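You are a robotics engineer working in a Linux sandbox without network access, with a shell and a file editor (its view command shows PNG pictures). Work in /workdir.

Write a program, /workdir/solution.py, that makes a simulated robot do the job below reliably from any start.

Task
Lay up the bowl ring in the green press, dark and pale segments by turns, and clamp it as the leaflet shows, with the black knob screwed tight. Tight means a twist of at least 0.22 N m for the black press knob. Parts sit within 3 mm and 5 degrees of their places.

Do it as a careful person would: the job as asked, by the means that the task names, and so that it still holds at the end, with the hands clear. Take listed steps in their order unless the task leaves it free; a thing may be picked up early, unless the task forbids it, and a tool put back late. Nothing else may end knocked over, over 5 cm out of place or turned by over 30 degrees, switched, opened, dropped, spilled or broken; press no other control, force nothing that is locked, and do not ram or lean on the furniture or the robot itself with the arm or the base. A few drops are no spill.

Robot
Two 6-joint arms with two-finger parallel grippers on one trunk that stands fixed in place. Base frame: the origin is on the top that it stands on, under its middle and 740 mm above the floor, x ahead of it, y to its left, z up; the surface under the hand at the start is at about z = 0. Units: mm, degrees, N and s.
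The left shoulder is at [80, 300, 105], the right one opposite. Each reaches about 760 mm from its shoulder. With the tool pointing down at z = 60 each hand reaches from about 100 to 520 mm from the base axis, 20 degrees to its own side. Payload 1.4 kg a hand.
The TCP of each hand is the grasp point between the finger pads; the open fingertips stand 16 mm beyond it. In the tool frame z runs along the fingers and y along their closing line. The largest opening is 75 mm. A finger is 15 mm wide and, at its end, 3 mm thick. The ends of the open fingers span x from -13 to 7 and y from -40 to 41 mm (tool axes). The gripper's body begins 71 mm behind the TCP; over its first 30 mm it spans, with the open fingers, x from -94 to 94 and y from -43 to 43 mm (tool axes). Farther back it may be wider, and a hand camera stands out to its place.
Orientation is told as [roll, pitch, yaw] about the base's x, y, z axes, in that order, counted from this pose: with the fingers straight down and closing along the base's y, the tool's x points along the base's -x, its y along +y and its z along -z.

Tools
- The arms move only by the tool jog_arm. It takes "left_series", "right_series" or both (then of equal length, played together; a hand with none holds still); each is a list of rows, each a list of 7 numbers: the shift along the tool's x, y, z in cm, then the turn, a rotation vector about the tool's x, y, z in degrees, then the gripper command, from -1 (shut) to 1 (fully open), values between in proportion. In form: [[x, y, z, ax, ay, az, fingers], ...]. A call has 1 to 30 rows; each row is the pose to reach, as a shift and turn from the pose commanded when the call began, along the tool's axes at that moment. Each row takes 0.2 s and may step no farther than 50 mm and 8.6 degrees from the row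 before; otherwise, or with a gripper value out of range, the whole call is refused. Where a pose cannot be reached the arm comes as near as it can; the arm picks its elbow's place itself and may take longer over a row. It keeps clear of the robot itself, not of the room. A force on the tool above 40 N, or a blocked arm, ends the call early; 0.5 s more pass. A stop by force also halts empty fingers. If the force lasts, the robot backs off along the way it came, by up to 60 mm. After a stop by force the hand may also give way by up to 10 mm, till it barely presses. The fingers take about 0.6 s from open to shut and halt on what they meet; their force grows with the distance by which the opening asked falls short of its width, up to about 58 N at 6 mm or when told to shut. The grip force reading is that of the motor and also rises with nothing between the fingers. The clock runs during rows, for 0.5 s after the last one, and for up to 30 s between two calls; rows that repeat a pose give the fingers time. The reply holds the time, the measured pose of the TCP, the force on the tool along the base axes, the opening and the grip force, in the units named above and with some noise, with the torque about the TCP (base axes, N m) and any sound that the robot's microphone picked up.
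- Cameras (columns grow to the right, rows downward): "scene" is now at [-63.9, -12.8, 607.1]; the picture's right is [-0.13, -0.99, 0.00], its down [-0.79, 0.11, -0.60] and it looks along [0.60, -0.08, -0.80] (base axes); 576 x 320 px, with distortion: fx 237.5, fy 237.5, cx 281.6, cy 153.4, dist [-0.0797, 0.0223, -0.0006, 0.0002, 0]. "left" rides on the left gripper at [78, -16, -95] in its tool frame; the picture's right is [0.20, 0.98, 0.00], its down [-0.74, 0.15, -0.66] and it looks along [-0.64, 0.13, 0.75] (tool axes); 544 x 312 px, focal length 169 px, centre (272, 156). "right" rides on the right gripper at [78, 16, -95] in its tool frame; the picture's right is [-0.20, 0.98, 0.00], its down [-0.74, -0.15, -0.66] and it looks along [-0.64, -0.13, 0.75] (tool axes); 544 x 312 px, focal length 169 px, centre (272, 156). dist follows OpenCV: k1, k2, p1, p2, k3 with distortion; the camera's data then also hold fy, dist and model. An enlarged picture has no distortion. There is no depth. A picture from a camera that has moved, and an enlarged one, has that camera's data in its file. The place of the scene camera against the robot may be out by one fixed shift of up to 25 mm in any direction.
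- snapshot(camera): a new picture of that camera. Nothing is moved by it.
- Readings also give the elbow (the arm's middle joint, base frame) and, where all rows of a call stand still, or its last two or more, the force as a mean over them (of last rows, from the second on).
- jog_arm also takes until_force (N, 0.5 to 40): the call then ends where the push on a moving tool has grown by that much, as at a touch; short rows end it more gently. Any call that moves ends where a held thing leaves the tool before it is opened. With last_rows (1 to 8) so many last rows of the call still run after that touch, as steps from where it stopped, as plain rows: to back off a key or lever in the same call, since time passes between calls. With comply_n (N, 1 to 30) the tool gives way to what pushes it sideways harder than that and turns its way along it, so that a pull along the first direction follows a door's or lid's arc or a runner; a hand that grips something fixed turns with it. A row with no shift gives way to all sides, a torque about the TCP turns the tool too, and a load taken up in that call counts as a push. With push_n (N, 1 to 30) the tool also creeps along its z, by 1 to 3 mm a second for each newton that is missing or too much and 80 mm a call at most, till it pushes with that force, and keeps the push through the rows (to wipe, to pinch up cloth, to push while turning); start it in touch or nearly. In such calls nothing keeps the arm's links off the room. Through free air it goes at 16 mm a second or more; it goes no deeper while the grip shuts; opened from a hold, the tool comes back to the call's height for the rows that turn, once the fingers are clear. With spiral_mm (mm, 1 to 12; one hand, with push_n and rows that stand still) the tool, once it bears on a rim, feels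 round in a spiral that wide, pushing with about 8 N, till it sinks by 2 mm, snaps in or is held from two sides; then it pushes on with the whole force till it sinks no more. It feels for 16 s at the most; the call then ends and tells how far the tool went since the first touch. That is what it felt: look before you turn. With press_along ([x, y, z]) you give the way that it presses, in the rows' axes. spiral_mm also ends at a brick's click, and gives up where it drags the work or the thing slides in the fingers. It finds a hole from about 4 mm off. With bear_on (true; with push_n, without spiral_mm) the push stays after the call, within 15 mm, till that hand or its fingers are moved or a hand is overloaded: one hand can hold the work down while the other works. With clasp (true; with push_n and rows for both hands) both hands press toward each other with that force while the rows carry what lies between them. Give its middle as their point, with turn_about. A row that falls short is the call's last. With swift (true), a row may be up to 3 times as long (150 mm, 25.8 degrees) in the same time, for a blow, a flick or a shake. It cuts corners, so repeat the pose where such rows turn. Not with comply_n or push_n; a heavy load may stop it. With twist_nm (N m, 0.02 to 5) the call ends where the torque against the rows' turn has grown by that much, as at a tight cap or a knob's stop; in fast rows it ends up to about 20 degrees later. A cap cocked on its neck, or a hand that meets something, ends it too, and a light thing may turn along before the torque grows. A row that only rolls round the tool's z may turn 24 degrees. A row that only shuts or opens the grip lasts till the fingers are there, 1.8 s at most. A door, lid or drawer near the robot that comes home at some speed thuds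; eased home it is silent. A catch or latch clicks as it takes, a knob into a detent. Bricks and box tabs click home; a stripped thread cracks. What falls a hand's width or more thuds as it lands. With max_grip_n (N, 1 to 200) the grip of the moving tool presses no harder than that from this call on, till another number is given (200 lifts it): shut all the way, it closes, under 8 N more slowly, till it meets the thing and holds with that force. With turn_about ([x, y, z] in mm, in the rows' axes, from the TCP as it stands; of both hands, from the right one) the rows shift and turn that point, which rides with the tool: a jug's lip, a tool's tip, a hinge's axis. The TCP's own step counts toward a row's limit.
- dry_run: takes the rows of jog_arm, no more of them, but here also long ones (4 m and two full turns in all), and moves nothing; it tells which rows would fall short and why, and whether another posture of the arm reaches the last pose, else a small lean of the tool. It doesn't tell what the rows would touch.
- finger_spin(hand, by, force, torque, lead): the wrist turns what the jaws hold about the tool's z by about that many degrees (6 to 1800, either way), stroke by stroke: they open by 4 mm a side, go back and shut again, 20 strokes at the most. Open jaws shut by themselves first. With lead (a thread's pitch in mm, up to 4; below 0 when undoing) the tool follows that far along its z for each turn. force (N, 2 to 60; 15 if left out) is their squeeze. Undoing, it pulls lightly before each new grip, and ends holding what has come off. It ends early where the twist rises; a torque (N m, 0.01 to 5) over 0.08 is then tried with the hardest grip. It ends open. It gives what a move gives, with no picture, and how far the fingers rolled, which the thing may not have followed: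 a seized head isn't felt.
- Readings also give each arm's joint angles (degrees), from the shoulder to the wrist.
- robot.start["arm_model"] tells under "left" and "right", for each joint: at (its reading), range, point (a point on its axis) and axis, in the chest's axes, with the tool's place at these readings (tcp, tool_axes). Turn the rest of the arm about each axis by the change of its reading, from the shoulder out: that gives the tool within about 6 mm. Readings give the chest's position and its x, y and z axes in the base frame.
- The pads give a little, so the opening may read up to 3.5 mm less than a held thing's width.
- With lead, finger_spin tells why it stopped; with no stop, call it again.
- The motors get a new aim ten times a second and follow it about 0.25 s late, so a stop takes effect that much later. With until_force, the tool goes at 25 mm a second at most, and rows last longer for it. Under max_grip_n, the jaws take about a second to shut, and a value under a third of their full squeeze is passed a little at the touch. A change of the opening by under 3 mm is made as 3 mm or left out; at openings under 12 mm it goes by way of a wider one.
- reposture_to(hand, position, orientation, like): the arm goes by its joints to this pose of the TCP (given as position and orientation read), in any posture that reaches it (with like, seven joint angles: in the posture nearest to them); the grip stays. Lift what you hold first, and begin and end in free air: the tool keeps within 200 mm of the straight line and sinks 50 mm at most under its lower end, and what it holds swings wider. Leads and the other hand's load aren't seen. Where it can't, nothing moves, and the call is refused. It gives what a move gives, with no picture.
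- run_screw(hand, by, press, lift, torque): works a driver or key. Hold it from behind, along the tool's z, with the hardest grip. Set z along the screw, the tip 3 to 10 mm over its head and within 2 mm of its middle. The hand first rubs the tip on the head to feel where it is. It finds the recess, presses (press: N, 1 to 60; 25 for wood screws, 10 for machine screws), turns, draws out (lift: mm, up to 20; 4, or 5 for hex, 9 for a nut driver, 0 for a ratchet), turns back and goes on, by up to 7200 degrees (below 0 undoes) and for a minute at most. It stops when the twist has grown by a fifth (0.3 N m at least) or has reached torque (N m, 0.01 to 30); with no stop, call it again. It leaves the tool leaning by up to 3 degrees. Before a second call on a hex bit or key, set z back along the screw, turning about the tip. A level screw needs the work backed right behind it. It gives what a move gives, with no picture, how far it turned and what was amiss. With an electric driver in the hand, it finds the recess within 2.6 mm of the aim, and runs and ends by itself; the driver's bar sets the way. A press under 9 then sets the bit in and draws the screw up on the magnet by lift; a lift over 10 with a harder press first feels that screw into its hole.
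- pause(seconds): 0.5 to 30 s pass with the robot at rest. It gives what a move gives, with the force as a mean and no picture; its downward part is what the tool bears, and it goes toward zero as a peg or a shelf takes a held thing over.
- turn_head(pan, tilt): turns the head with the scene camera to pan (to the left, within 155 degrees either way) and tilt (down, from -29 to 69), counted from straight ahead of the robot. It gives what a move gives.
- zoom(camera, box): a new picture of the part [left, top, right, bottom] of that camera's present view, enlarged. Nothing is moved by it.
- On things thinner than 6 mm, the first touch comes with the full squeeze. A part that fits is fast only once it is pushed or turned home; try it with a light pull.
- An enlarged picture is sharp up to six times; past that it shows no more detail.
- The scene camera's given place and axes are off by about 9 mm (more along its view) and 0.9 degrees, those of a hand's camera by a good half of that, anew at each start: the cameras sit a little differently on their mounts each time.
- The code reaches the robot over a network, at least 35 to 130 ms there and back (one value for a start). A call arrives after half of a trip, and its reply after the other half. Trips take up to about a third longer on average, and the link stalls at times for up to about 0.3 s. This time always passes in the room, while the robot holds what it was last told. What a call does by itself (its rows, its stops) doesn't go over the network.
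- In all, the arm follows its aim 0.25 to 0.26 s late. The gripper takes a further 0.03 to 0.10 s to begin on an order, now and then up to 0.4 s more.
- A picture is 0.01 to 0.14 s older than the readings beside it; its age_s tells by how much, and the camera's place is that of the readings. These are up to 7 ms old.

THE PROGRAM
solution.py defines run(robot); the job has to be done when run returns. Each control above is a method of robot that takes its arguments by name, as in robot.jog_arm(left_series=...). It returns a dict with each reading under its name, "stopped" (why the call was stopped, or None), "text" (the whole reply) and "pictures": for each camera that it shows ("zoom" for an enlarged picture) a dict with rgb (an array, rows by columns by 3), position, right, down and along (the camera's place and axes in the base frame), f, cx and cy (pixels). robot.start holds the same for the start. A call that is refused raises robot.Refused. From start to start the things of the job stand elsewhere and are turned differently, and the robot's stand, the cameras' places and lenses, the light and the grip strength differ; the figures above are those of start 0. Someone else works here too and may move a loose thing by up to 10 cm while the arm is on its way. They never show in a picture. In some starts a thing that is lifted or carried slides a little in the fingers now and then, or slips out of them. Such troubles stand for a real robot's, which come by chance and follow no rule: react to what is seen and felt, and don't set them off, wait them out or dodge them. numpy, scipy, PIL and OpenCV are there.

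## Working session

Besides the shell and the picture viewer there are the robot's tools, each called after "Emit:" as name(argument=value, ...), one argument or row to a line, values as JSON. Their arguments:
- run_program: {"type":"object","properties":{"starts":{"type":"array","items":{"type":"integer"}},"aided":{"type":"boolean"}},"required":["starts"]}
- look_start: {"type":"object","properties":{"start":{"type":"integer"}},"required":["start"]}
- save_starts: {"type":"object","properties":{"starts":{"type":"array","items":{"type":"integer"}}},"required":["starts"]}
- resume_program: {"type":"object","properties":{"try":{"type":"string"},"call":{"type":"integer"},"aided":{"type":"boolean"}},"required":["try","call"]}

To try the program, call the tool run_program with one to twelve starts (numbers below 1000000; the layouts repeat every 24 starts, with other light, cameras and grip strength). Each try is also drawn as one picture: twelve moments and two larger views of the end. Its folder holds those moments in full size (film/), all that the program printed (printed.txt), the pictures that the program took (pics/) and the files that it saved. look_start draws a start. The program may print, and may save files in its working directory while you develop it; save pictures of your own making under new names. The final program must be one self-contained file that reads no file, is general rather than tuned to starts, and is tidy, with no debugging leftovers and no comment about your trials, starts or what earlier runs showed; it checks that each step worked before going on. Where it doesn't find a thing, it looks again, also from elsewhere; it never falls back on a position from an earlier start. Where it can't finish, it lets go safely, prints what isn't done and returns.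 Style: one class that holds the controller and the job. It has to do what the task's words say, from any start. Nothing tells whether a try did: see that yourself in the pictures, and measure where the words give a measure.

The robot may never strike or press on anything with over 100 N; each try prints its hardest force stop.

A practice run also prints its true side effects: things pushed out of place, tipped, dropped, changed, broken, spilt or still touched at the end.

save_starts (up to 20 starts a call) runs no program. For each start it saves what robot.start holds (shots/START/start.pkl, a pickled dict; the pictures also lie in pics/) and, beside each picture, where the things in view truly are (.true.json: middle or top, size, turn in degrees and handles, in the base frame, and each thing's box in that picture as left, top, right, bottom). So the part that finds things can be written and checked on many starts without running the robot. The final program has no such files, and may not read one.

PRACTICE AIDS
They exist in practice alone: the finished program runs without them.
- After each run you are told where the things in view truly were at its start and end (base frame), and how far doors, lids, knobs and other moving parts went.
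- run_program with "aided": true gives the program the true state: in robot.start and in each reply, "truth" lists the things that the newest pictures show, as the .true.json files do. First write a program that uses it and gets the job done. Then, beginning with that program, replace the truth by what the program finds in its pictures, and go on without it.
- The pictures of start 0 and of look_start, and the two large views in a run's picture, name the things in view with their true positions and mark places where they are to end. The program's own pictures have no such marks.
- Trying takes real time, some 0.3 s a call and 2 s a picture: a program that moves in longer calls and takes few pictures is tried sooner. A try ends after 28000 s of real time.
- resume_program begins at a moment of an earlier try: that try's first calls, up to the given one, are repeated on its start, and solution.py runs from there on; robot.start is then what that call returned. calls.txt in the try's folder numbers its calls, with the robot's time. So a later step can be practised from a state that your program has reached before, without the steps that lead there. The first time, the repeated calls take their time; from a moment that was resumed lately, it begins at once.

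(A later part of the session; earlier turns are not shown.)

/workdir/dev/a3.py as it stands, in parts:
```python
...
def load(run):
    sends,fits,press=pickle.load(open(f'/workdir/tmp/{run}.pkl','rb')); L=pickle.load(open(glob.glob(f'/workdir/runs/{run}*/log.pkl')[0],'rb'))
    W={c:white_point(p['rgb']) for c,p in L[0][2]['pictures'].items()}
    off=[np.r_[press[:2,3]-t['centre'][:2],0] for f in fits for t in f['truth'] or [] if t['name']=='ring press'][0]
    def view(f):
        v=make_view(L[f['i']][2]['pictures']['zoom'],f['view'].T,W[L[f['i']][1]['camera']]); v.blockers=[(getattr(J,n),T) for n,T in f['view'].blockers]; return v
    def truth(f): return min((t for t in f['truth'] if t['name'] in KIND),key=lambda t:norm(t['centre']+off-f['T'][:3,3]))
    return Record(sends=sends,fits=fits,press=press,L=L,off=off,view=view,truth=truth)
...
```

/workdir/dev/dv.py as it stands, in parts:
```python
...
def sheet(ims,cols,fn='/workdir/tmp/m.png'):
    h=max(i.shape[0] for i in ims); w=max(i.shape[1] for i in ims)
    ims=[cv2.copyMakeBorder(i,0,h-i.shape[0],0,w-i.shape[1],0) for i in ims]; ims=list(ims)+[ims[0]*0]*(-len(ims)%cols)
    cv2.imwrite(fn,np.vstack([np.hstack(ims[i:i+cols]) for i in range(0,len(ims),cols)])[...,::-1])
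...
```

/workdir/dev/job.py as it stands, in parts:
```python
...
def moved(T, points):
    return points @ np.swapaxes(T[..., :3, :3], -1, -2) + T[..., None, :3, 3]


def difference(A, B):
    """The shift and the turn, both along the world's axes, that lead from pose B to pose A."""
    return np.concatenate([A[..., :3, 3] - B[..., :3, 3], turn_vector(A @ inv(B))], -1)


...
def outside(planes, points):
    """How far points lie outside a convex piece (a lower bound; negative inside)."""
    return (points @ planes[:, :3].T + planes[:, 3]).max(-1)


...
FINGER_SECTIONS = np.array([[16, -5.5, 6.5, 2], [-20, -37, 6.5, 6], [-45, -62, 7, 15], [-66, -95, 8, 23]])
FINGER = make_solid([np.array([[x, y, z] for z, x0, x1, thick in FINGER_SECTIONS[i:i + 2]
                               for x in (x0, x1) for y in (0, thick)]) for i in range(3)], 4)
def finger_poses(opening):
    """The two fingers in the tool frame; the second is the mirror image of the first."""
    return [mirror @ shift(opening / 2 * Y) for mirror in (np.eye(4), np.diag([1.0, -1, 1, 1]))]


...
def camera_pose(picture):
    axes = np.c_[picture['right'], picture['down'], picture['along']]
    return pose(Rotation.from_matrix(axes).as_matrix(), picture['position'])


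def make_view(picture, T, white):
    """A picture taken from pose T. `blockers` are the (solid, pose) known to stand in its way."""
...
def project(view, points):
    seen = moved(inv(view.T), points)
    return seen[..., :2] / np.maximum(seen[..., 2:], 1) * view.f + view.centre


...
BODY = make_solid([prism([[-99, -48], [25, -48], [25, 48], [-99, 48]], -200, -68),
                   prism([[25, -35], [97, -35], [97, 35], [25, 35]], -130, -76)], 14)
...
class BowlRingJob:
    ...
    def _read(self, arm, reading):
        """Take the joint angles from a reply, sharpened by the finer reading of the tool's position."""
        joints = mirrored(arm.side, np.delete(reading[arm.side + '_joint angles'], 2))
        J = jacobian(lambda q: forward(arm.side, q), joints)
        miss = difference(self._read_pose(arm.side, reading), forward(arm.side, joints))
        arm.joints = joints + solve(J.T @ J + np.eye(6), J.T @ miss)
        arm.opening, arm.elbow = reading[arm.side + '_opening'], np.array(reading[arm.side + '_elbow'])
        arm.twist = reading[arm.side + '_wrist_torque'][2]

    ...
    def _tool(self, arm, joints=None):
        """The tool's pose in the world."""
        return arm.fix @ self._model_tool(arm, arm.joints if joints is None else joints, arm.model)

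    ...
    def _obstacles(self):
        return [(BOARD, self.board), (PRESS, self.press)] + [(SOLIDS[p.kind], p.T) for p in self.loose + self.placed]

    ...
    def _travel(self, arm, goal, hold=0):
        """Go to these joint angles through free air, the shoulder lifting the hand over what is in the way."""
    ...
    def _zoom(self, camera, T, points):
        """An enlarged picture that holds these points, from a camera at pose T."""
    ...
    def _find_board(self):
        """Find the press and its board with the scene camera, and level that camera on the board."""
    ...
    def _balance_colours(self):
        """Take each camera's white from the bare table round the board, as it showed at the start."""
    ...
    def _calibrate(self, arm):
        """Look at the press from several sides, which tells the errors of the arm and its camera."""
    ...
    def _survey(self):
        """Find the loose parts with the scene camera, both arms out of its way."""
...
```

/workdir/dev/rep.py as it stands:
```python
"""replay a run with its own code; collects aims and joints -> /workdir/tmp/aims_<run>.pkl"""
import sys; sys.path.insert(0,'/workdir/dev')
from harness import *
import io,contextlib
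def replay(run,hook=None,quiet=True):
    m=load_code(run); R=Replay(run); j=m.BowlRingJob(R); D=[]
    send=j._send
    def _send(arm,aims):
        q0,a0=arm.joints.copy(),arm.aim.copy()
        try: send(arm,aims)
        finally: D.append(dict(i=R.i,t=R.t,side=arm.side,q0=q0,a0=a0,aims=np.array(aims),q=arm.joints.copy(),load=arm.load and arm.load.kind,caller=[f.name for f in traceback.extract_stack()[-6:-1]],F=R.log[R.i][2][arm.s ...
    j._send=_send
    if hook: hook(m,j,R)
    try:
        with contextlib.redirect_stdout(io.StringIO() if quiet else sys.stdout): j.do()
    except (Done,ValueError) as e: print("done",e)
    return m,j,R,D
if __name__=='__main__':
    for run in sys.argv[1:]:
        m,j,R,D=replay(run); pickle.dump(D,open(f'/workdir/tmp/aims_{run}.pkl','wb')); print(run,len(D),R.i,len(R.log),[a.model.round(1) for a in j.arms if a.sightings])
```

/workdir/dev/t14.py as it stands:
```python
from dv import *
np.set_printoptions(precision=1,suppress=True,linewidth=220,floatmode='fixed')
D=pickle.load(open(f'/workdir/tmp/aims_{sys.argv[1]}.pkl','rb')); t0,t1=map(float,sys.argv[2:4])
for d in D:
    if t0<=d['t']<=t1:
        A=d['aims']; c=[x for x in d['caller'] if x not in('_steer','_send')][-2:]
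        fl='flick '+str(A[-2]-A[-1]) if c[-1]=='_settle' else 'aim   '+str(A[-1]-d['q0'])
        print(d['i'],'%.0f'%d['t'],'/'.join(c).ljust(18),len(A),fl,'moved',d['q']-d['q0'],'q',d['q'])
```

```bash
cd /workdir/dev && cat > t30.py <<'EOF'
from rep import *
from dv import *
run,at=sys.argv[1],list(map(int,sys.argv[2:]))
def hook(m,j,R):
    c=j._command
    def cmd(*a,**k):
        c(*a,**k)
        if R.i in at:
            arm=[x for x in j.arms if x.side+'_series' in k][0]; T=j._tool(arm); print(R.i,'tool',T[:3,3],'fix',difference(arm.fix,np.eye(4)),'q',arm.joints,'torque',R.log[R.i][2][arm.side+'_wrist_torque'],R.log[R.i][2][arm.side+'_ft_force'])
            hand=[(m.FINGER,T@f) for f in m.finger_poses(arm.opening)]+[(m.BODY,T)]
            for name,(s,P) in zip(('f1','f2','body'),hand):
                pts=moved(P,s.points); res=[]
                for (so,To),nm in zip(j._obstacles(),['board','press']+[p.kind for p in j.loose+j.placed]):
                    d=np.min([outside(pl,moved(inv(To),pts)) for pl in so.hulls],0); 
                    if d.min()<20: res.append((round(d.min(),1),nm,To[:3,3].round(),moved(inv(T),pts[d.argmin()][None])[0].round()))
                print('  ',name,'low',pts[:,2].min().round(1),sorted(res,key=lambda r:r[0]))
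    j._command=cmd
replay(run,hook)
EOF
python t30.py 023_start11 240 253
```

```text
(no output)
```

```bash
cd /workdir/dev && sed -i 's/^def hook(m,j,R):/import functools; print=functools.partial(print,file=sys.stderr)\ndef hook(m,j,R):/' t30.py && python t30.py 023_start11 240 253
```

```text
240 tool [ 230.82 -287.48   41.81] fix [0. 0. 0. 0. 0. 0.] q [ 11.53   8.3  125.    69.36  93.8   -5.79] torque [0.75, -1.04, -0.04] [2.2, -0.4, 11.6]
   f1 low 24.4 [(np.float64(9.6), 'pale', array([ 330., -219.,   38.]), array([-80.,  20., -57.])), (np.float64(10.6), 'pale', array([ 228., -291.,   12.]), array([ 6., 20., 14.])), (np.float64(11.3), 'dark', array([ 342., -181.,   39.]), array([-93.,  42., -65.])), (np.float64(11.4), 'dark', array([ 342., -256.,   38.]), array([-70.,  20., -50.])), (np.float64(17.7), 'board', array([ 424., -217.,    0.]), array([-17.,  20.,   2.]))]
   f2 low 25.6 [(np.float64(7.3), 'pale', array([ 228., -291.,   12.]), array([-12., -20.,   8.])), (np.float64(10.7), 'dark', array([ 342., -256.,   38.]), array([-80., -20., -57.])), (np.float64(14.0), 'board', array([ 424., -217.,    0.]), array([ -9., -20.,  12.]))]
   body low 60.9 [(np.float64(11.5), 'dark', array([ 342., -181.,   39.]), array([-99.,  41., -68.])), (np.float64(11.5), 'pale', array([ 330., -219.,   38.]), array([-99.,  41., -68.])), (np.float64(12.3), 'dark', array([ 342., -256.,   38.]), array([-99.,  14., -68.]))]
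253 tool [ 232.19 -291.82   31.09] fix [0. 0. 0. 0. 0. 0.] q [  2.21   8.28 126.31  66.62  84.99 -15.51] torque [0.03, -0.03, 0.02] [0.0, -0.7, -0.9]
   f1 low 17.9 [(np.float64(5.1), 'pale', array([ 228., -290.,   12.]), array([-20.,  20.,  -0.])), (np.float64(8.1), 'dark', array([ 342., -256.,   38.]), array([-77.,  20., -54.])), (np.float64(8.1), 'pale', array([ 330., -219.,   38.]), array([-77.,  20., -54.])), (np.float64(13.9), 'board', array([ 424., -217.,    0.]), array([-20.,  20.,  -0.])), (np.float64(19.2), 'press', array([ 394., -218.,    0.]), array([-58.,  20., -41.]))]
   f2 low 10.9 [(np.float64(4.3), 'board', array([ 424., -217.,    0.]), array([-15., -23.,   5.])), (np.float64(4.7), 'dark', array([ 342., -256.,   38.]), array([-95., -26., -66.])), (np.float64(9.3), 'pale', array([ 228., -290.,   12.]), array([  4., -20.,  16.])), (np.float64(15.8), 'press', array([ 394., -218.,    0.]), array([-80., -39., -57.]))]
   body low 51.9 [(np.float64(6.3), 'dark', array([ 342., -256.,   38.]), array([-99., -27., -68.])), (np.float64(11.7), 'pale', array([ 330., -219.,   38.]), array([-99.,  14., -68.])), (np.float64(19.4), 'press', array([ 394., -218.,    0.]), array([-99., -41., -68.]))]
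```

```bash
cd /workdir/dev && python - <<'EOF'
import pickle,numpy as np,cv2
L=pickle.load(open('/workdir/runs/023_start11/log.pkl','rb'))
last=None
for i in range(200,262):
    r=L[i][2]
    th=[(t['name'][:3],t['centre'],t['tilt']) for t in r['truth'] if 'segment' in t['name'] and np.hypot(t['centre'][0]-310,t['centre'][1]+220)<75]
    if th!=last: print(i,r.get('t'),th)
    last=th
ims=[L[i][2]['pictures']['zoom']['rgb'] for i in (235,248)]
cv2.imwrite('/workdir/tmp/m.png',np.hstack(ims)[...,::-1])
EOF
ls ../runs/023_start11/film | head -20
```

```text
200 279.2 [('map', [350.0, -159.0, 39.0], 0), ('wal', [318.0, -183.0, 39.0], 180), ('wal', [318.0, -258.0, 39.0], 0), ('map', [306.0, -220.0, 39.0], 0)]
204 283.6 [('map', [350.0, -160.0, 39.0], 0), ('wal', [318.0, -183.0, 39.0], 180), ('wal', [318.0, -258.0, 39.0], 0), ('map', [306.0, -220.0, 39.0], 0)]
226 316.1 [('map', [349.0, -159.0, 39.0], 0), ('wal', [318.0, -183.0, 39.0], 180), ('wal', [318.0, -258.0, 39.0], 0), ('map', [306.0, -220.0, 39.0], 0)]
237 332.4 [('map', [349.0, -159.0, 39.0], 0), ('wal', [318.0, -183.0, 39.0], 180), ('wal', [318.0, -258.0, 39.0], 0), ('map', [306.0, -220.0, 39.0], 1)]
246 341.9 [('map', [349.0, -159.0, 39.0], 0), ('wal', [318.0, -183.0, 39.0], 180), ('wal', [318.0, -258.0, 39.0], 0), ('map', [306.0, -220.0, 39.0], 0)]
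254 356.3 [('map', [350.0, -159.0, 39.0], 0), ('wal', [318.0, -183.0, 39.0], 180), ('wal', [319.0, -259.0, 39.0], 0), ('map', [306.0, -221.0, 39.0], 0)]
00_0s.png
01_33s.png
02_57s.png
03_93s.png
04_137s.png
05_174s.png
06_240s.png
07_301s.png
08_419s.png
09_577s.png
10_646s.png
11_726s.png
```

View /workdir/start0/pics/000_right.png

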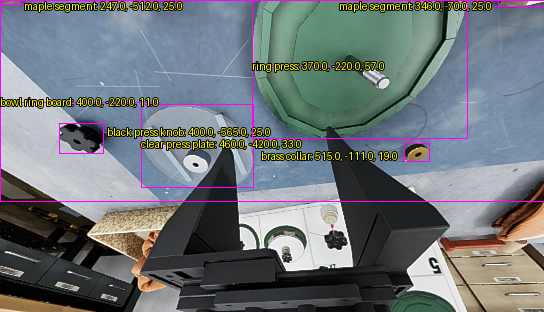

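```bash
cd /workdir && cat > dev/e9.py <<'EOF'
import pickle
j._find_board(); j._balance_colours(); j.main=arm=j.arms[1]; j._survey(); j._calibrate(arm)
out=[]
cam=(j.head.fix@j.head.T)[:3,3]
for op in (40,):
  for q in ([45,15,85,10,90,0],[45,15,85,10,90,90],[45,15,85,10,90,-90],[45,15,85,10,40,0],[45,15,85,10,140,0],[45,15,85,10,130,90],[45,15,85,-20,90,-110],[45,15,85,40,130,-40]):
    arm.grip=op
    j._travel(arm,np.array(q,float),hold=4)
    T=j._tool(arm)
    pts=moved(T,np.array([[x,y,z] for x in(-110,100) for y in(-50,50) for z in(20,-130)]))
    p=j._zoom('scene',j.head.fix@j.head.T,pts)
    out.append(dict(pic=p,cam=j.head.fix@camera_pose(p),tool=T,op=arm.opening))
pickle.dump(out,open('hand.pkl','wb'))
EOF
echo '{"code":"/workdir/dev/e9.py"}' > dev/cfg.json
```

```text
(no output)
```

Emit:
run_program(
  starts=[11],
  aided=true,
)

```text
start 11: the program ran to its end; ended at 88 s after 47 calls; force stops 0; side effects: none; picture: runs/024_start11/film.png
truly, at the start (base frame, mm): walnut segment middle [203.0, 38.0, 11.0], turned -28.0 degrees; maple segment middle [280.0, 5.0, 25.0], turned 90.0 degrees; walnut segment middle [197.0, -53.0, 11.0], turned -36.0 degrees; maple segment middle [368.0, 93.0, 25.0], turned -82.0 degrees; walnut segment middle [379.0, 17.0, 25.0], turned -156.0 degrees; maple segment middle [346.0, -70.0, 25.0], turned -90.0 degrees; walnut segment middle [421.0, 102.0, 25.0], turned 8.0 degrees; maple segment middle [206.0, -290.0, 11.0], turned -159.0 degrees; walnut segment middle [275.0, -445.0, 25.0], turned 82.0 degrees; maple segment middle [260.0, -504.0, 25.0], turned 5.0 degrees; clear press plate middle [460.0, -420.0, 33.0], turned -90.0 degrees; brass collar middle [512.0, -10.0, 19.0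], turned -45.0 degrees; black press knob middle [355.0, -530.0, 25.0], turned 180.0 degrees; ring press middle [370.0, -220.0, 57.0], turned -90.0 degrees; bowl ring board middle [400.0, -220.0, 11.0], turned -90.0 degrees; truck chassis middle [410.0, 550.0, 149.0], turned 92.0 degrees
truly, at the end (base frame, mm): walnut segment middle [203.0, 38.0, 11.0], turned -28.0 degrees; maple segment middle [280.0, 5.0, 25.0], turned 90.0 degrees; walnut segment middle [197.0, -53.0, 11.0], turned -36.0 degrees; maple segment middle [368.0, 93.0, 25.0], turned -82.0 degrees; walnut segment middle [379.0, 17.0, 25.0], turned -156.0 degrees; maple segment middle [346.0, -70.0, 25.0], turned -90.0 degrees; walnut segment middle [421.0, 102.0, 25.0], turned 8.0 degrees; maple segment middle [206.0, -290.0, 11.0], turned -159.0 degrees; maple segment middle [260.0, -504.0, 25.0], turned 5.0 degrees; clear press plate middle [460.0, -420.0, 33.0], turned -90.0 degrees; brass collar middle [512.0, -10.0, 19.0], turned -45.0 degrees; truck chassis middle [410.0, 550.0, 185.0], turned 92.0 degrees; truck chassis middle [410.0, 550.0, 167.0], turned 91.0 degrees; truck chassis middle [410.0, 550.0, 149.0], turned 92.0 degrees; ring press middle [370.0, -220.0, 57.0], turned -90.0 degrees; bowl ring board middle [400.0, -220.0, 11.0], turned -90.0 degrees
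```

```bash
cd /workdir/dev && echo '{}' > cfg.json && cat > t31.py <<'EOF'
from dv import *
D=pickle.load(open('/workdir/runs/024_start11/hand.pkl','rb')); ims=[]
for d in D:
    v=make_view(d['pic'],d['cam'],0); sc=1.3
    img=cv2.resize((255*(v.rgb/255)**0.6).astype(np.uint8),None,fx=sc,fy=sc,interpolation=cv2.INTER_CUBIC)
    for s,P,col in [(FINGER,d['tool']@f,(255,0,255)) for f in finger_poses(d['op'])]+[(BODY,d['tool'],(0,255,0))]:
        for x in (project(v,moved(P,s.points))+.5)*sc-.5: cv2.circle(img,(int(round(x[0]*16)),int(round(x[1]*16))),12,col,-1,cv2.LINE_AA,4)
    ims.append(img); print(moved(inv(d['tool']),d['cam'][None,:3,3]))
sheet(ims,2)
EOF
python t31.py
```

```text
[[-161.42  266.24 -571.81]]
[[ 220.3   121.96 -573.56]]
[[-309.73 -119.44 -573.26]]
[[-180.92  478.62 -221.48]]
[[-141.68 -142.88 -635.84]]
[[-102.45  105.62 -652.8 ]]
[[-198.82 -341.45 -476.65]]
[[  50.35    1.84 -659.9 ]]
```

View /workdir/tmp/m.png

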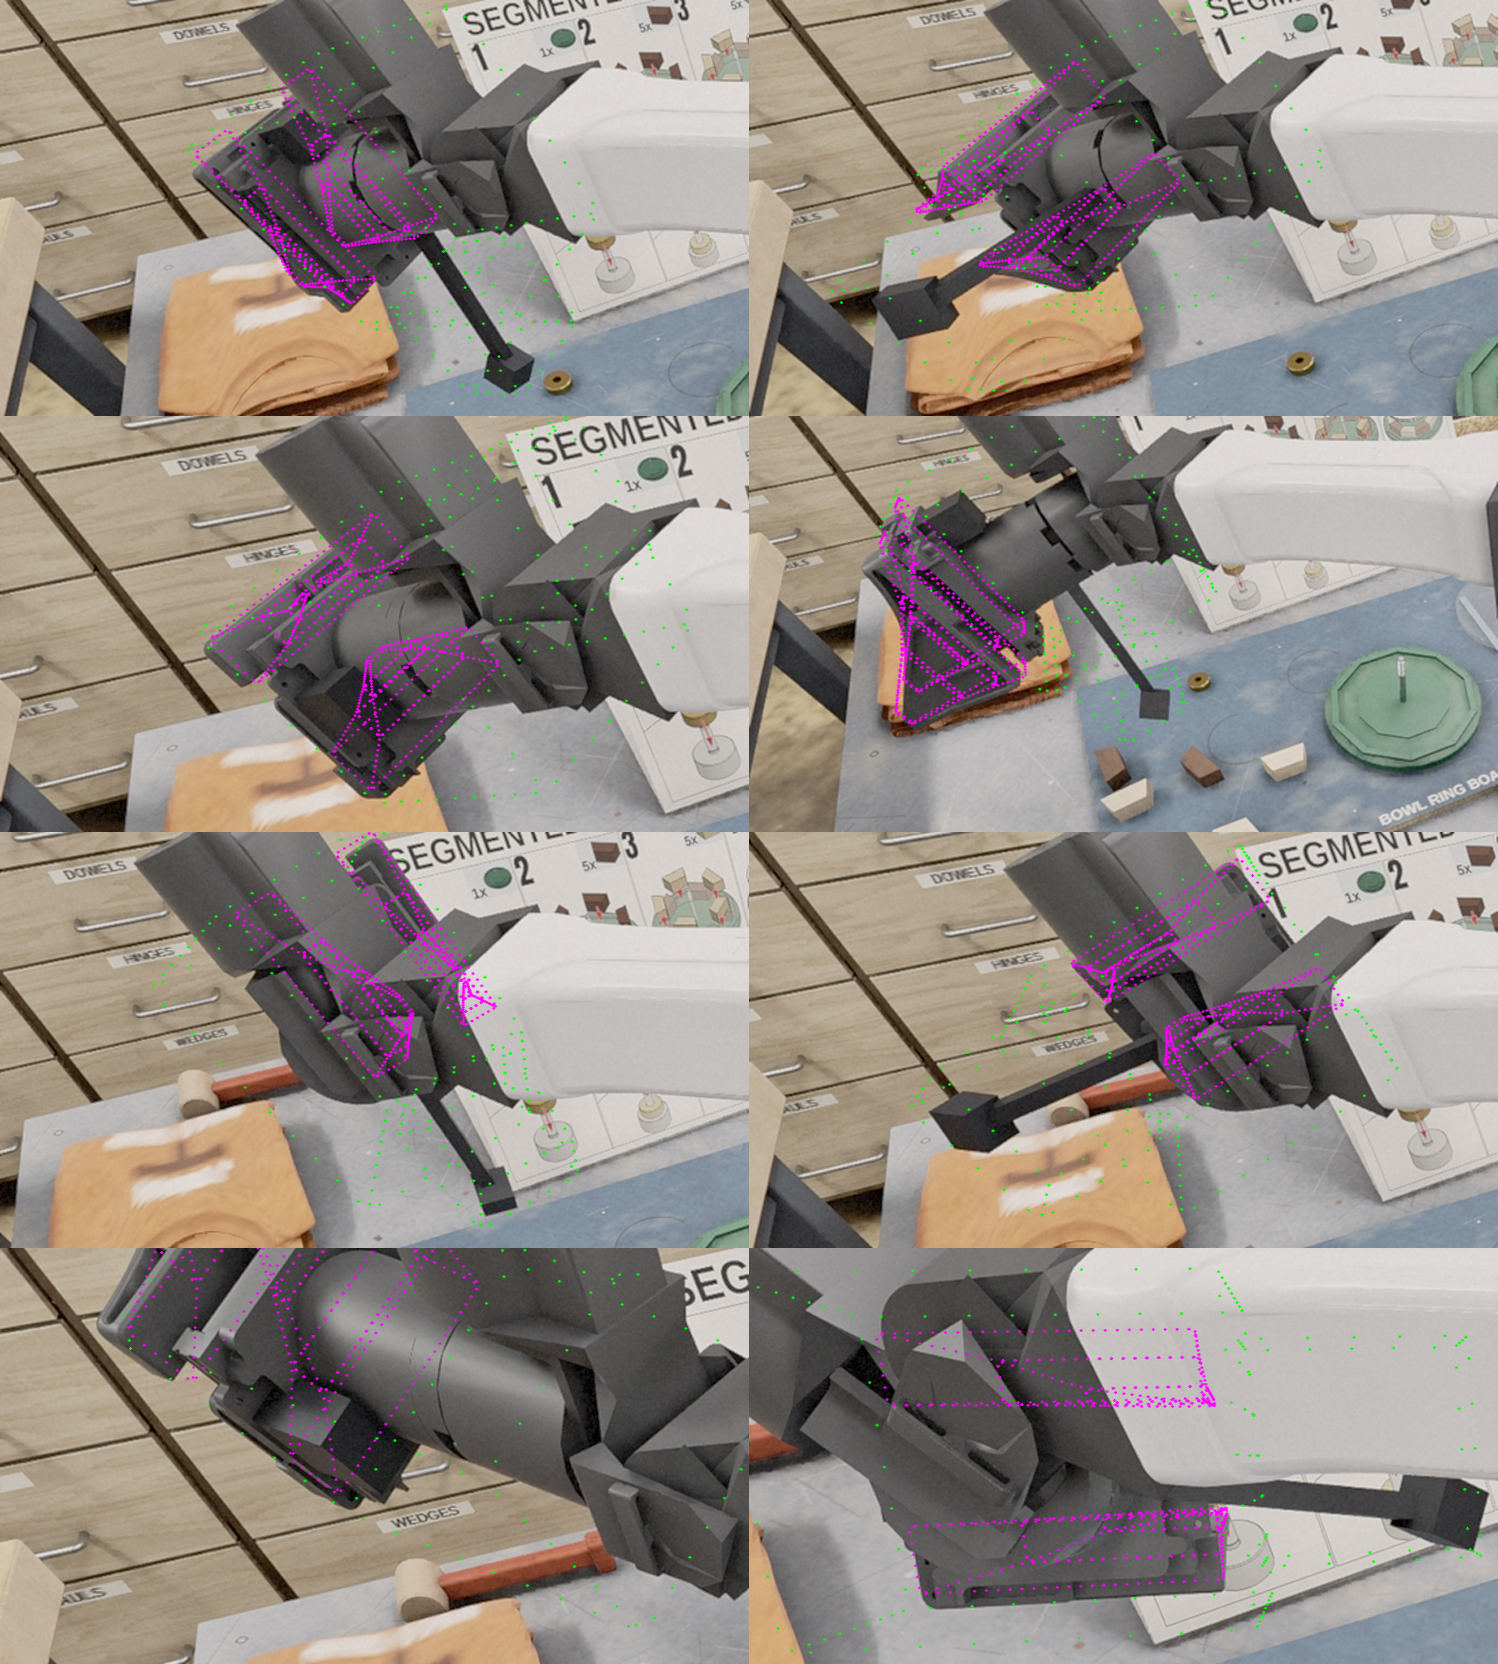

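```bash
cd /workdir/dev && cat > t32.py <<'EOF'
from dv import *
D=pickle.load(open('/workdir/runs/024_start11/hand.pkl','rb')); ims=[]
for k,y in ((3,25),(3,42),(3,16),(6,-42)):
    d=D[k]; v=make_view(d['pic'],d['cam'],0)
    s=3.2; xs=np.arange(-120,110,1/s); zs=np.arange(-135,30,1/s)
    P=np.stack(np.broadcast_arrays(xs[None],float(y),zs[:,None]),-1)
    uv=project(v,moved(d['tool'],P.reshape(-1,3))).reshape(P.shape[:2]+(2,)).astype(np.float32)
    img=cv2.remap((255*(v.rgb/255)**0.5).astype(np.uint8),uv[...,0],uv[...,1],cv2.INTER_CUBIC)
    for x in range(-120,110,20): cv2.line(img,(int((x+120)*s),0),(int((x+120)*s),img.shape[0]),(0,120,255),1); cv2.putText(img,str(x),(int((x+120)*s)+2,12),0,.4,(255,0,0))
    for z in range(-120,30,20): cv2.line(img,(0,int((z+135)*s)),(img.shape[1],int((z+135)*s)),(0,120,255),1); cv2.putText(img,str(z),(2,int((z+135)*s)-2),0,.4,(255,0,0))
    S=FINGER_SECTIONS; pts=np.r_[S[:,[1,0]],S[::-1][:,[2,0]]]
    cv2.polylines(img,[((pts+[120,135])*s).astype(np.int32)],True,(255,0,255),1)
    ims.append(img)
sheet(ims,2)
EOF
python t32.py
```

```text
(no output)
```

View /workdir/tmp/m.png

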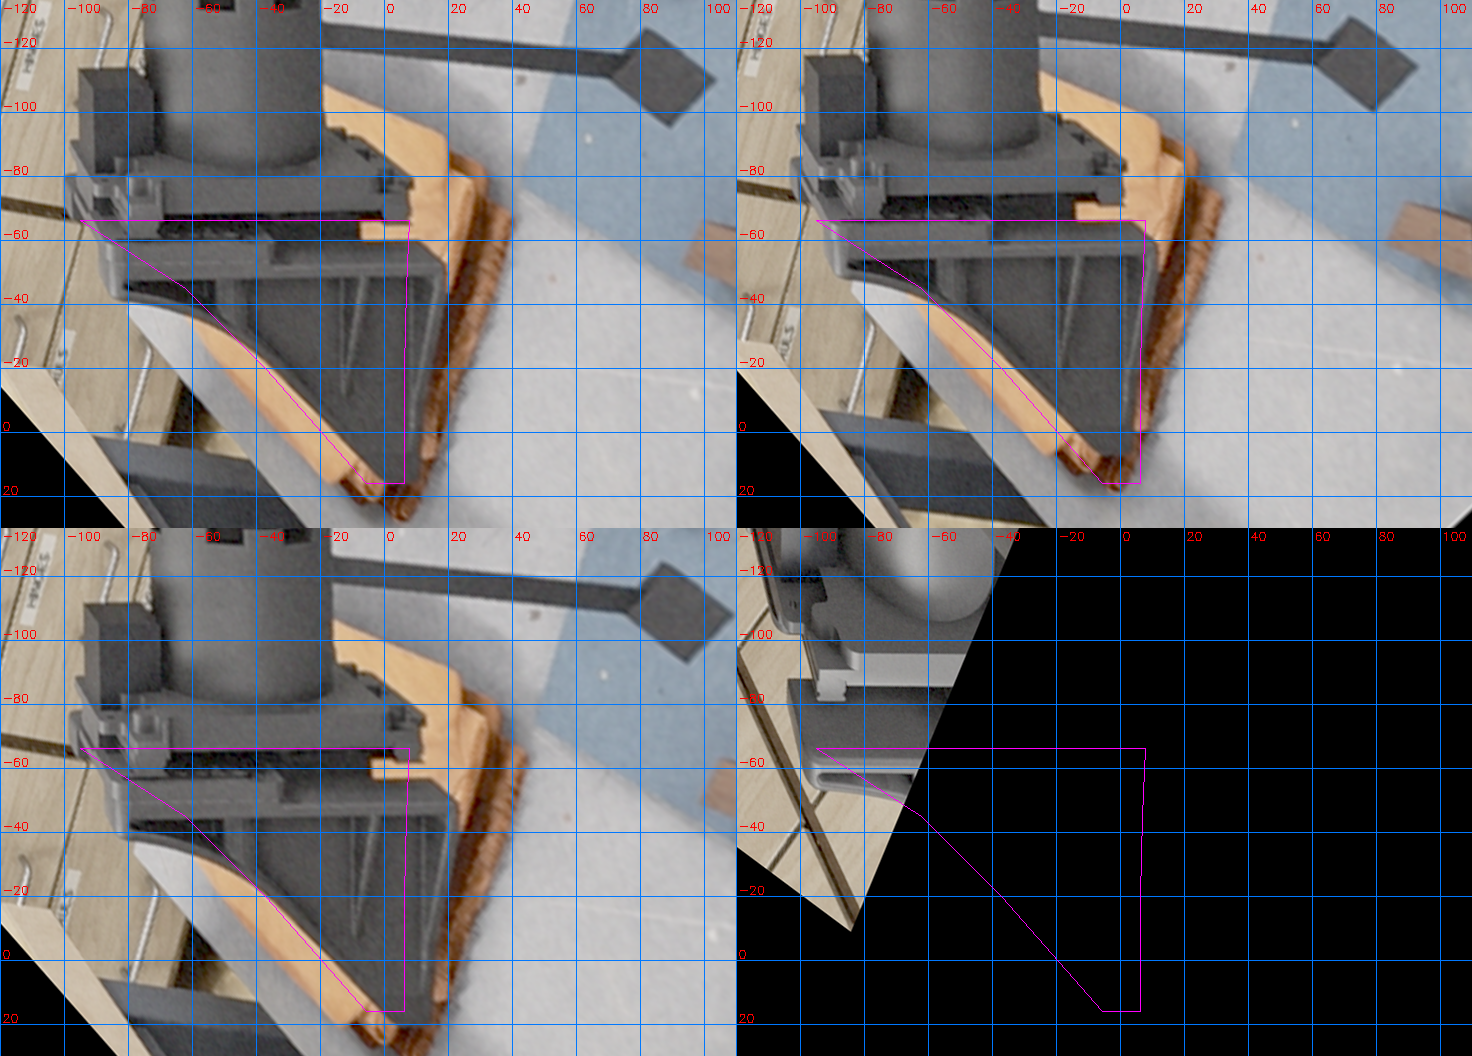

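```bash
cd /workdir/dev && python - <<'EOF'
import pickle,numpy as np
L=pickle.load(open('/workdir/runs/023_start1/log.pkl','rb'))
for i in (103,106,108,109,110):
    print(i,np.round(L[i][1]['right_series'][-3:],2).tolist()); print(L[i][2]['text'][:700].replace('\n',' | ')); print()
EOF
python t30.py 023_start1 106 108 109; python t14.py 023_start1 150 163;  python rep.py 023_start3 && python t14.py 023_start3 146 162; python t30.py 023_start3 109 114
```

```text
103 [[-12.85, 32.26, 2.93, -19.46, -11.02, -69.94, 1.0], [-12.85, 32.26, 2.93, -19.46, -11.02, -69.94, 1.0], [-12.85, 32.26, 2.93, -19.46, -11.02, -69.94, 1.0]]
t: 137.8 | left_position: [195.1, 536.6, 254.5] | left_orientation: [0.3, -29.1, 60.5] | left_ft_force: [0.2, 0.6, 0.6] | left_mean force: [0.75, 0.2, 0.7] | left_wrist_torque: [-0.04, 0.04, 0.01] | left_opening: 74.9 | left_finger_force: 0.0 | left_joint angles: [-60.0, -10.3, 0.0, 85.4, 75.8, 90.6, 0.5] | left_elbow: [45.8, 276.0, 365.0] | right_position: [409.1, 66.2, 97.2] | right_orientation: [1.3, -23.5, 89.7] | right_ft_force: [-4.1, -2.9, -1.4] | right_mean force: [-4.36, -3.44, -1.88] | right_wrist_torque: [-0.01, -0.03, -0.06] | right_opening: 74.6 | right_finger_force: 0.0 | right_joint angles: [43.9, 51.8, 0.0, 35.8, 76.4, 72.4, -43.5] | right_elbow: [224.1, -142.1, 268.1] | right joints allow a turn about the tool's

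106 [[0.9, 0.35, 3.06, -0.42, 2.42, 1.22, 0.07], [1.86, 0.31, 5.13, -1.38, 3.43, 1.67, 0.07], [1.86, 0.31, 5.13, -1.38, 3.43, 1.67, 0.07]]
t: 140.5 | left_position: [195.1, 536.6, 254.5] | left_orientation: [0.3, -29.2, 60.5] | left_ft_force: [-0.7, 0.5, -0.2] | left_wrist_torque: [-0.04, 0.04, 0.03] | left_opening: 74.9 | left_finger_force: 0.2 | left_joint angles: [-60.0, -10.3, 0.0, 85.4, 75.8, 90.6, 0.5] | left_elbow: [45.8, 276.0, 365.0] | right_position: [412.2, 69.3, 42.0] | right_orientation: [1.7, -23.3, 90.0] | right_ft_force: [1.2, -2.0, 1.3] | right_wrist_torque: [-0.02, 0.05, 0.07] | right_opening: 39.6 | right_finger_force: 0.1 | right_joint angles: [43.9, 50.7, 0.0, 50.6, 63.3, 72.2, -44.0] | right_elbow: [222.0, -144.2, 271.8] | right joints allow a turn about the tool's z of: [160.0, -70.0] | chest position: [-0.0, 0.0, 105.0] | chest axes: [[1.0, 

108 [[0.02, 0.2, 0.13, -0.53, -0.32, 0.27, 0.07], [-2.59, 0.36, -3.38, 3.77, -2.04, -1.03, 0.07], [0.02, 0.2, 0.13, -0.53, -0.32, 0.27, 0.07]]
t: 143.0 | left_position: [195.1, 536.6, 254.5] | left_orientation: [0.3, -29.2, 60.5] | left_ft_force: [0.6, 0.1, 1.1] | left_wrist_torque: [-0.03, 0.03, 0.03] | left_opening: 74.9 | left_finger_force: 0.1 | left_joint angles: [-60.0, -10.3, 0.0, 85.4, 75.8, 90.6, 0.4] | left_elbow: [45.8, 276.0, 365.0] | right_position: [405.3, 68.4, 37.1] | right_orientation: [2.4, -22.7, 89.7] | right_ft_force: [2.1, 1.4, 2.3] | right_wrist_torque: [-0.07, -0.06, 0.01] | right_opening: 39.6 | right_finger_force: 0.1 | right_joint angles: [44.4, 50.0, 0.0, 52.8, 62.5, 72.3, -43.5] | right_elbow: [219.0, -145.2, 274.8] | right joints allow a turn about the tool's z of: [170.0, -70.0] | chest position: [-0.0, 0.0, 105.0] | chest axes: [[1.0, 0.

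109 [[-1.11, -0.29, -0.84, 1.86, -1.12, -0.88, 0.07], [-1.11, -0.29, -0.84, 1.86, -1.12, -0.88, 0.07]]
t: 144.0 | left_position: [195.1, 536.6, 254.6] | left_orientation: [0.3, -29.2, 60.5] | left_ft_force: [0.1, 0.5, -0.2] | left_wrist_torque: [-0.02, 0.0, 0.02] | left_opening: 74.9 | left_finger_force: 0.1 | left_joint angles: [-60.0, -10.3, 0.0, 85.4, 75.8, 90.6, 0.4] | left_elbow: [45.8, 276.0, 365.0] | right_position: [405.5, 70.4, 38.7] | right_orientation: [2.1, -22.9, 90.0] | right_ft_force: [-0.2, -0.1, -2.1] | right_wrist_torque: [-0.06, 0.06, -0.02] | right_opening: 39.6 | right_finger_force: 0.0 | right_joint angles: [44.6, 49.9, 0.0, 52.6, 62.4, 72.4, -43.5] | right_elbow: [218.2, -143.9, 275.0] | right joints allow a turn about the tool's z of: [160.0, -70.0] | chest position: [-0.0, 0.0, 105.0] | chest axes: [[1.0,

110 [[1.13, 0.8, 1.04, -1.7, 1.84, 0.61, 0.07], [1.44, -0.53, 1.06, -2.39, 0.75, 2.4, 0.07], [1.13, 0.8, 1.04, -1.7, 1.84, 0.61, 0.07]]
t: 145.1 | left_position: [195.2, 536.6, 254.6] | left_orientation: [0.3, -29.2, 60.5] | left_ft_force: [0.3, -0.4, 1.0] | left_wrist_torque: [-0.03, 0.04, 0.03] | left_opening: 74.9 | left_finger_force: 0.0 | left_joint angles: [-60.0, -10.3, 0.0, 85.4, 75.8, 90.6, 0.4] | left_elbow: [45.8, 276.0, 365.0] | right_position: [406.4, 68.4, 38.2] | right_orientation: [2.4, -22.8, 89.6] | right_ft_force: [3.7, 1.3, 1.4] | right_wrist_torque: [-0.02, 0.02, -0.01] | right_opening: 39.6 | right_finger_force: 0.0 | right_joint angles: [44.3, 50.0, 0.0, 52.6, 62.6, 72.3, -43.5] | right_elbow: [218.8, -145.1, 275.1] | right joints allow a turn about the tool's z of: [170.0, -70.0] | chest position: [-0.0, 0.0, 105.0] | chest axes: [[1.0, 0

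115 151 _glide/_follow     3 aim   [ 0.0  1.7 -8.3  7.8  0.0  0.0] moved [-0.0  0.4 -7.5  6.7  0.0 -0.1] q [ 44.0  50.6  44.8  69.5  72.1 -43.6]
116 155 _travel/_follow    16 aim   [ 17.5 -21.3  29.1 -10.7  42.0 -49.8] moved [ 17.3 -19.3  28.4 -10.0  41.0 -48.9] q [ 61.3  31.2  73.2  59.5 113.1 -92.5]
118 159 _travel/_follow    17 aim   [-24.3   5.1  -4.8  -9.8 -57.6  46.2] moved [-24.1   3.8  -3.7  -8.7 -56.7  45.2] q [ 37.3  34.7  70.1  50.5  56.4 -47.3]
120 161 _travel/_follow    8 aim   [ 12.9  16.5 -31.0  22.0  32.9   8.6] moved [ 13.0  14.4 -28.9  20.7  32.3   7.7] q [ 50.2  48.9  41.7  70.9  88.6 -39.6]
122 162 _travel/_follow    2 aim   [-0.8  5.4 -2.1  1.4 -1.4  1.0] moved [-0.3  4.9 -1.9  1.4 -0.8  0.4] q [ 50.0  53.4  40.5  71.9  87.9 -39.2]
023_start3 401 511 512 [array([-0.5,  0.3,  0.7,  1.1, -0.6,  0.6, -0.6,  0.9,  0.3,  0.3,  0.2, -0. , -9.8,  1. , -0.3,  0. ]), array([ -0.5,  -0.3,   0.2,  -1.3,   0.5,   1.2,  -5.9,  -1.9,  -3.4,   0.4,   0.1,   0.1, -23.8,   1.8,   0.2,  -0. ])]
105 148 _travel/_follow    32 aim   [ 111.3   67.0  -44.5  -18.2   19.6 -111.6] moved [ 111.5   67.0  -44.3  -17.7   18.7 -110.9] q [  50.9   58.1   39.7   58.3  107.9 -110.7]
107 150 _travel/_follow    2 aim   [-1.1 -4.6  8.4 -7.2  0.0 -0.9] moved [-0.7 -1.3  6.5 -5.4 -0.1 -0.0] q [  50.3   56.8   46.5   53.0  107.9 -110.7]
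108 151 _take/_settle      3 flick [ 0.0 -3.7  0.0 -2.1  1.2  1.2] moved [ 0.2 -0.2 -0.0 -0.6 -0.0  0.1] q [  50.4   56.5   46.4   52.4  107.9 -110.6]
109 152 _glide/_follow     4 aim   [-1.3  4.3 -0.1 -3.8 -1.1 -1.6] moved [-0.4  2.3 -0.2 -2.7 -0.2 -0.3] q [  50.0   58.8   46.3   49.8  107.7 -110.9]
110 154 _take/_settle      3 flick [ 0.0  4.3  0.0 -2.0  4.5  1.5] moved [ 0.1 -0.1  0.1 -0.4  0.9  0.1] q [  50.1   58.7   46.4   49.4  108.6 -110.8]
111 155 _take/_settle      3 flick [0.0 4.5 0.0 0.0 2.6 1.4] moved [ 0.1  0.1 -0.2  0.2  0.1  0.0] q [  50.2   58.9   46.1   49.5  108.7 -110.8]
112 156 _take/_settle      3 flick [0.0 4.6 0.0 0.0 3.5 1.6] moved [ 0.1 -0.0  0.1 -0.1  0.4  0.3] q [  50.3   58.8   46.2   49.5  109.1 -110.4]
113 157 _take/_settle      3 flick [0.0 4.6 0.0 0.0 2.8 0.0] moved [ 0.1  0.6 -1.2  0.5  0.3  0.0] q [  50.3   59.5   44.9   50.0  109.4 -110.4]
114 158 _take/_settle      3 flick [0.0 4.1 0.0 1.7 2.5 1.4] moved [ 0.0  0.0 -0.0  0.0  0.0 -0.0] q [  50.3   59.5   44.9   50.0  109.4 -110.4]
115 159 _take/_settle      3 flick [0.0 4.1 0.0 1.9 2.6 1.7] moved [ 0.0  0.1 -1.2  0.6  0.2  0.3] q [  50.4   59.6   43.7   50.6  109.6 -110.1]
116 160 _take/_let_go      1 aim   [0.0 0.0 0.0 0.0 0.0 0.0] moved [-0.0  0.0 -0.8  0.5 -0.0 -0.0] q [  50.3   59.6   42.9   51.1  109.6 -110.1]
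117 161 _let_go/_set_grip  3 aim   [0.0 0.0 0.0 0.0 0.0 0.0] moved [-0.0  0.0 -0.1  0.0  0.0  0.0] q [  50.3   59.6   42.8   51.1  109.6 -110.1]106 tool [410.26  51.57  41.28] fix [0. 0. 0. 0. 0. 0.] q [ 43.92  50.66  50.61  63.33  72.21 -44.  ] torque [-0.02, 0.05, 0.07] [1.2, -2.0, 1.3]
   f1 low 24.2 [(np.float64(8.2), 'dark', array([410.,  65.,  29.]), array([ 7., 20., -6.])), (np.float64(10.2), 'board', array([ 395., -236.,    0.]), array([ 7., 21., 16.]))]
   f2 low 23.8 [(np.float64(9.6), 'dark', array([410.,  65.,  29.]), array([  5., -20.,  16.])), (np.float64(9.8), 'board', array([ 395., -236.,    0.]), array([  7., -21.,  16.]))]
   body low 77.6 []
108 tool [403.43  50.62  36.45] fix [0. 0. 0. 0. 0. 0.] q [ 44.39  49.98  52.85  62.55  72.31 -43.5 ] torque [-0.07, -0.06, 0.01] [2.1, 1.4, 2.3]
   f1 low 19.6 [(np.float64(5.6), 'board', array([ 395., -236.,    0.]), array([ 6., 21., 16.])), (np.float64(14.8), 'dark', array([410.,  65.,  29.]), array([  5.,  20., -20.]))]
   f2 low 18.7 [(np.float64(2.6), 'dark', array([410.,  65.,  29.]), array([  4., -20.,  16.])), (np.float64(4.7), 'board', array([ 395., -236.,    0.]), array([  6., -21.,  16.]))]
   body low 73.8 []
109 tool [403.62  52.62  38.03] fix [0. 0. 0. 0. 0. 0.] q [ 44.57  49.93  52.62  62.42  72.4  -43.51] torque [-0.06, 0.06, -0.02] [-0.2, -0.1, -2.1]
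   f1 low 21.1 [(np.float64(7.1), 'board', array([ 395., -236.,    0.]), array([ 6., 21., 16.])), (np.float64(14.7), 'dark', array([410.,  65.,  29.]), array([  6.,  20., -18.]))]
   f2 low 20.4 [(np.float64(2.9), 'dark', array([410.,  65.,  29.]), array([ -4., -20.,  16.])), (np.float64(6.4), 'board', array([ 395., -236.,    0.]), array([  7., -21.,  16.]))]
   body low 75.0 []
109 tool [501.22 105.82  46.62] fix [0. 0. 0. 0. 0. 0.] q [  50.02   58.81   46.28   49.77  107.67 -110.93] torque [-0.06, 0.12, -0.1] [-3.9, -3.4, 1.7]
   f1 low 24.0 [(np.float64(6.8), 'dark', array([509., 107.,  29.]), array([-3., 20., 16.])), (np.float64(9.0), 'pale', array([394.,  96.,  25.]), array([-52.,  32., -35.])), (np.float64(10.0), 'board', array([ 432., -221.,    0.]), array([-5., 21., 16.]))]
   f2 low 37.5 [(np.float64(4.3), 'dark', array([509., 107.,  29.]), array([-17., -20.,   2.]))]
   body low 50.4 [(np.float64(14.9), 'pale', array([394.,  96.,  25.]), array([-99.,  41., -68.]))]
114 tool [503.34 106.75  50.14] fix [0. 0. 0. 0. 0. 0.] q [  50.35   59.51   44.89   50.    109.43 -110.39] torque [-0.03, 0.38, 0.04] [-0.2, -0.8, 1.9]
   f1 low 27.5 [(np.float64(4.9), 'dark', array([509., 107.,  29.]), array([-4., 20., 16.])), (np.float64(11.4), 'pale', array([394.,  96.,  25.]), array([-55.,  32., -38.])), (np.float64(13.5), 'board', array([ 432., -221.,    0.]), array([-5., 21., 16.]))]
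   f2 low 41.1 [(np.float64(7.1), 'dark', array([509., 107.,  29.]), array([-17., -20.,   3.]))]
   body low 50.7 [(np.float64(15.2), 'pale', array([394.,  96.,  25.]), array([-99.,  41., -68.]))]
```

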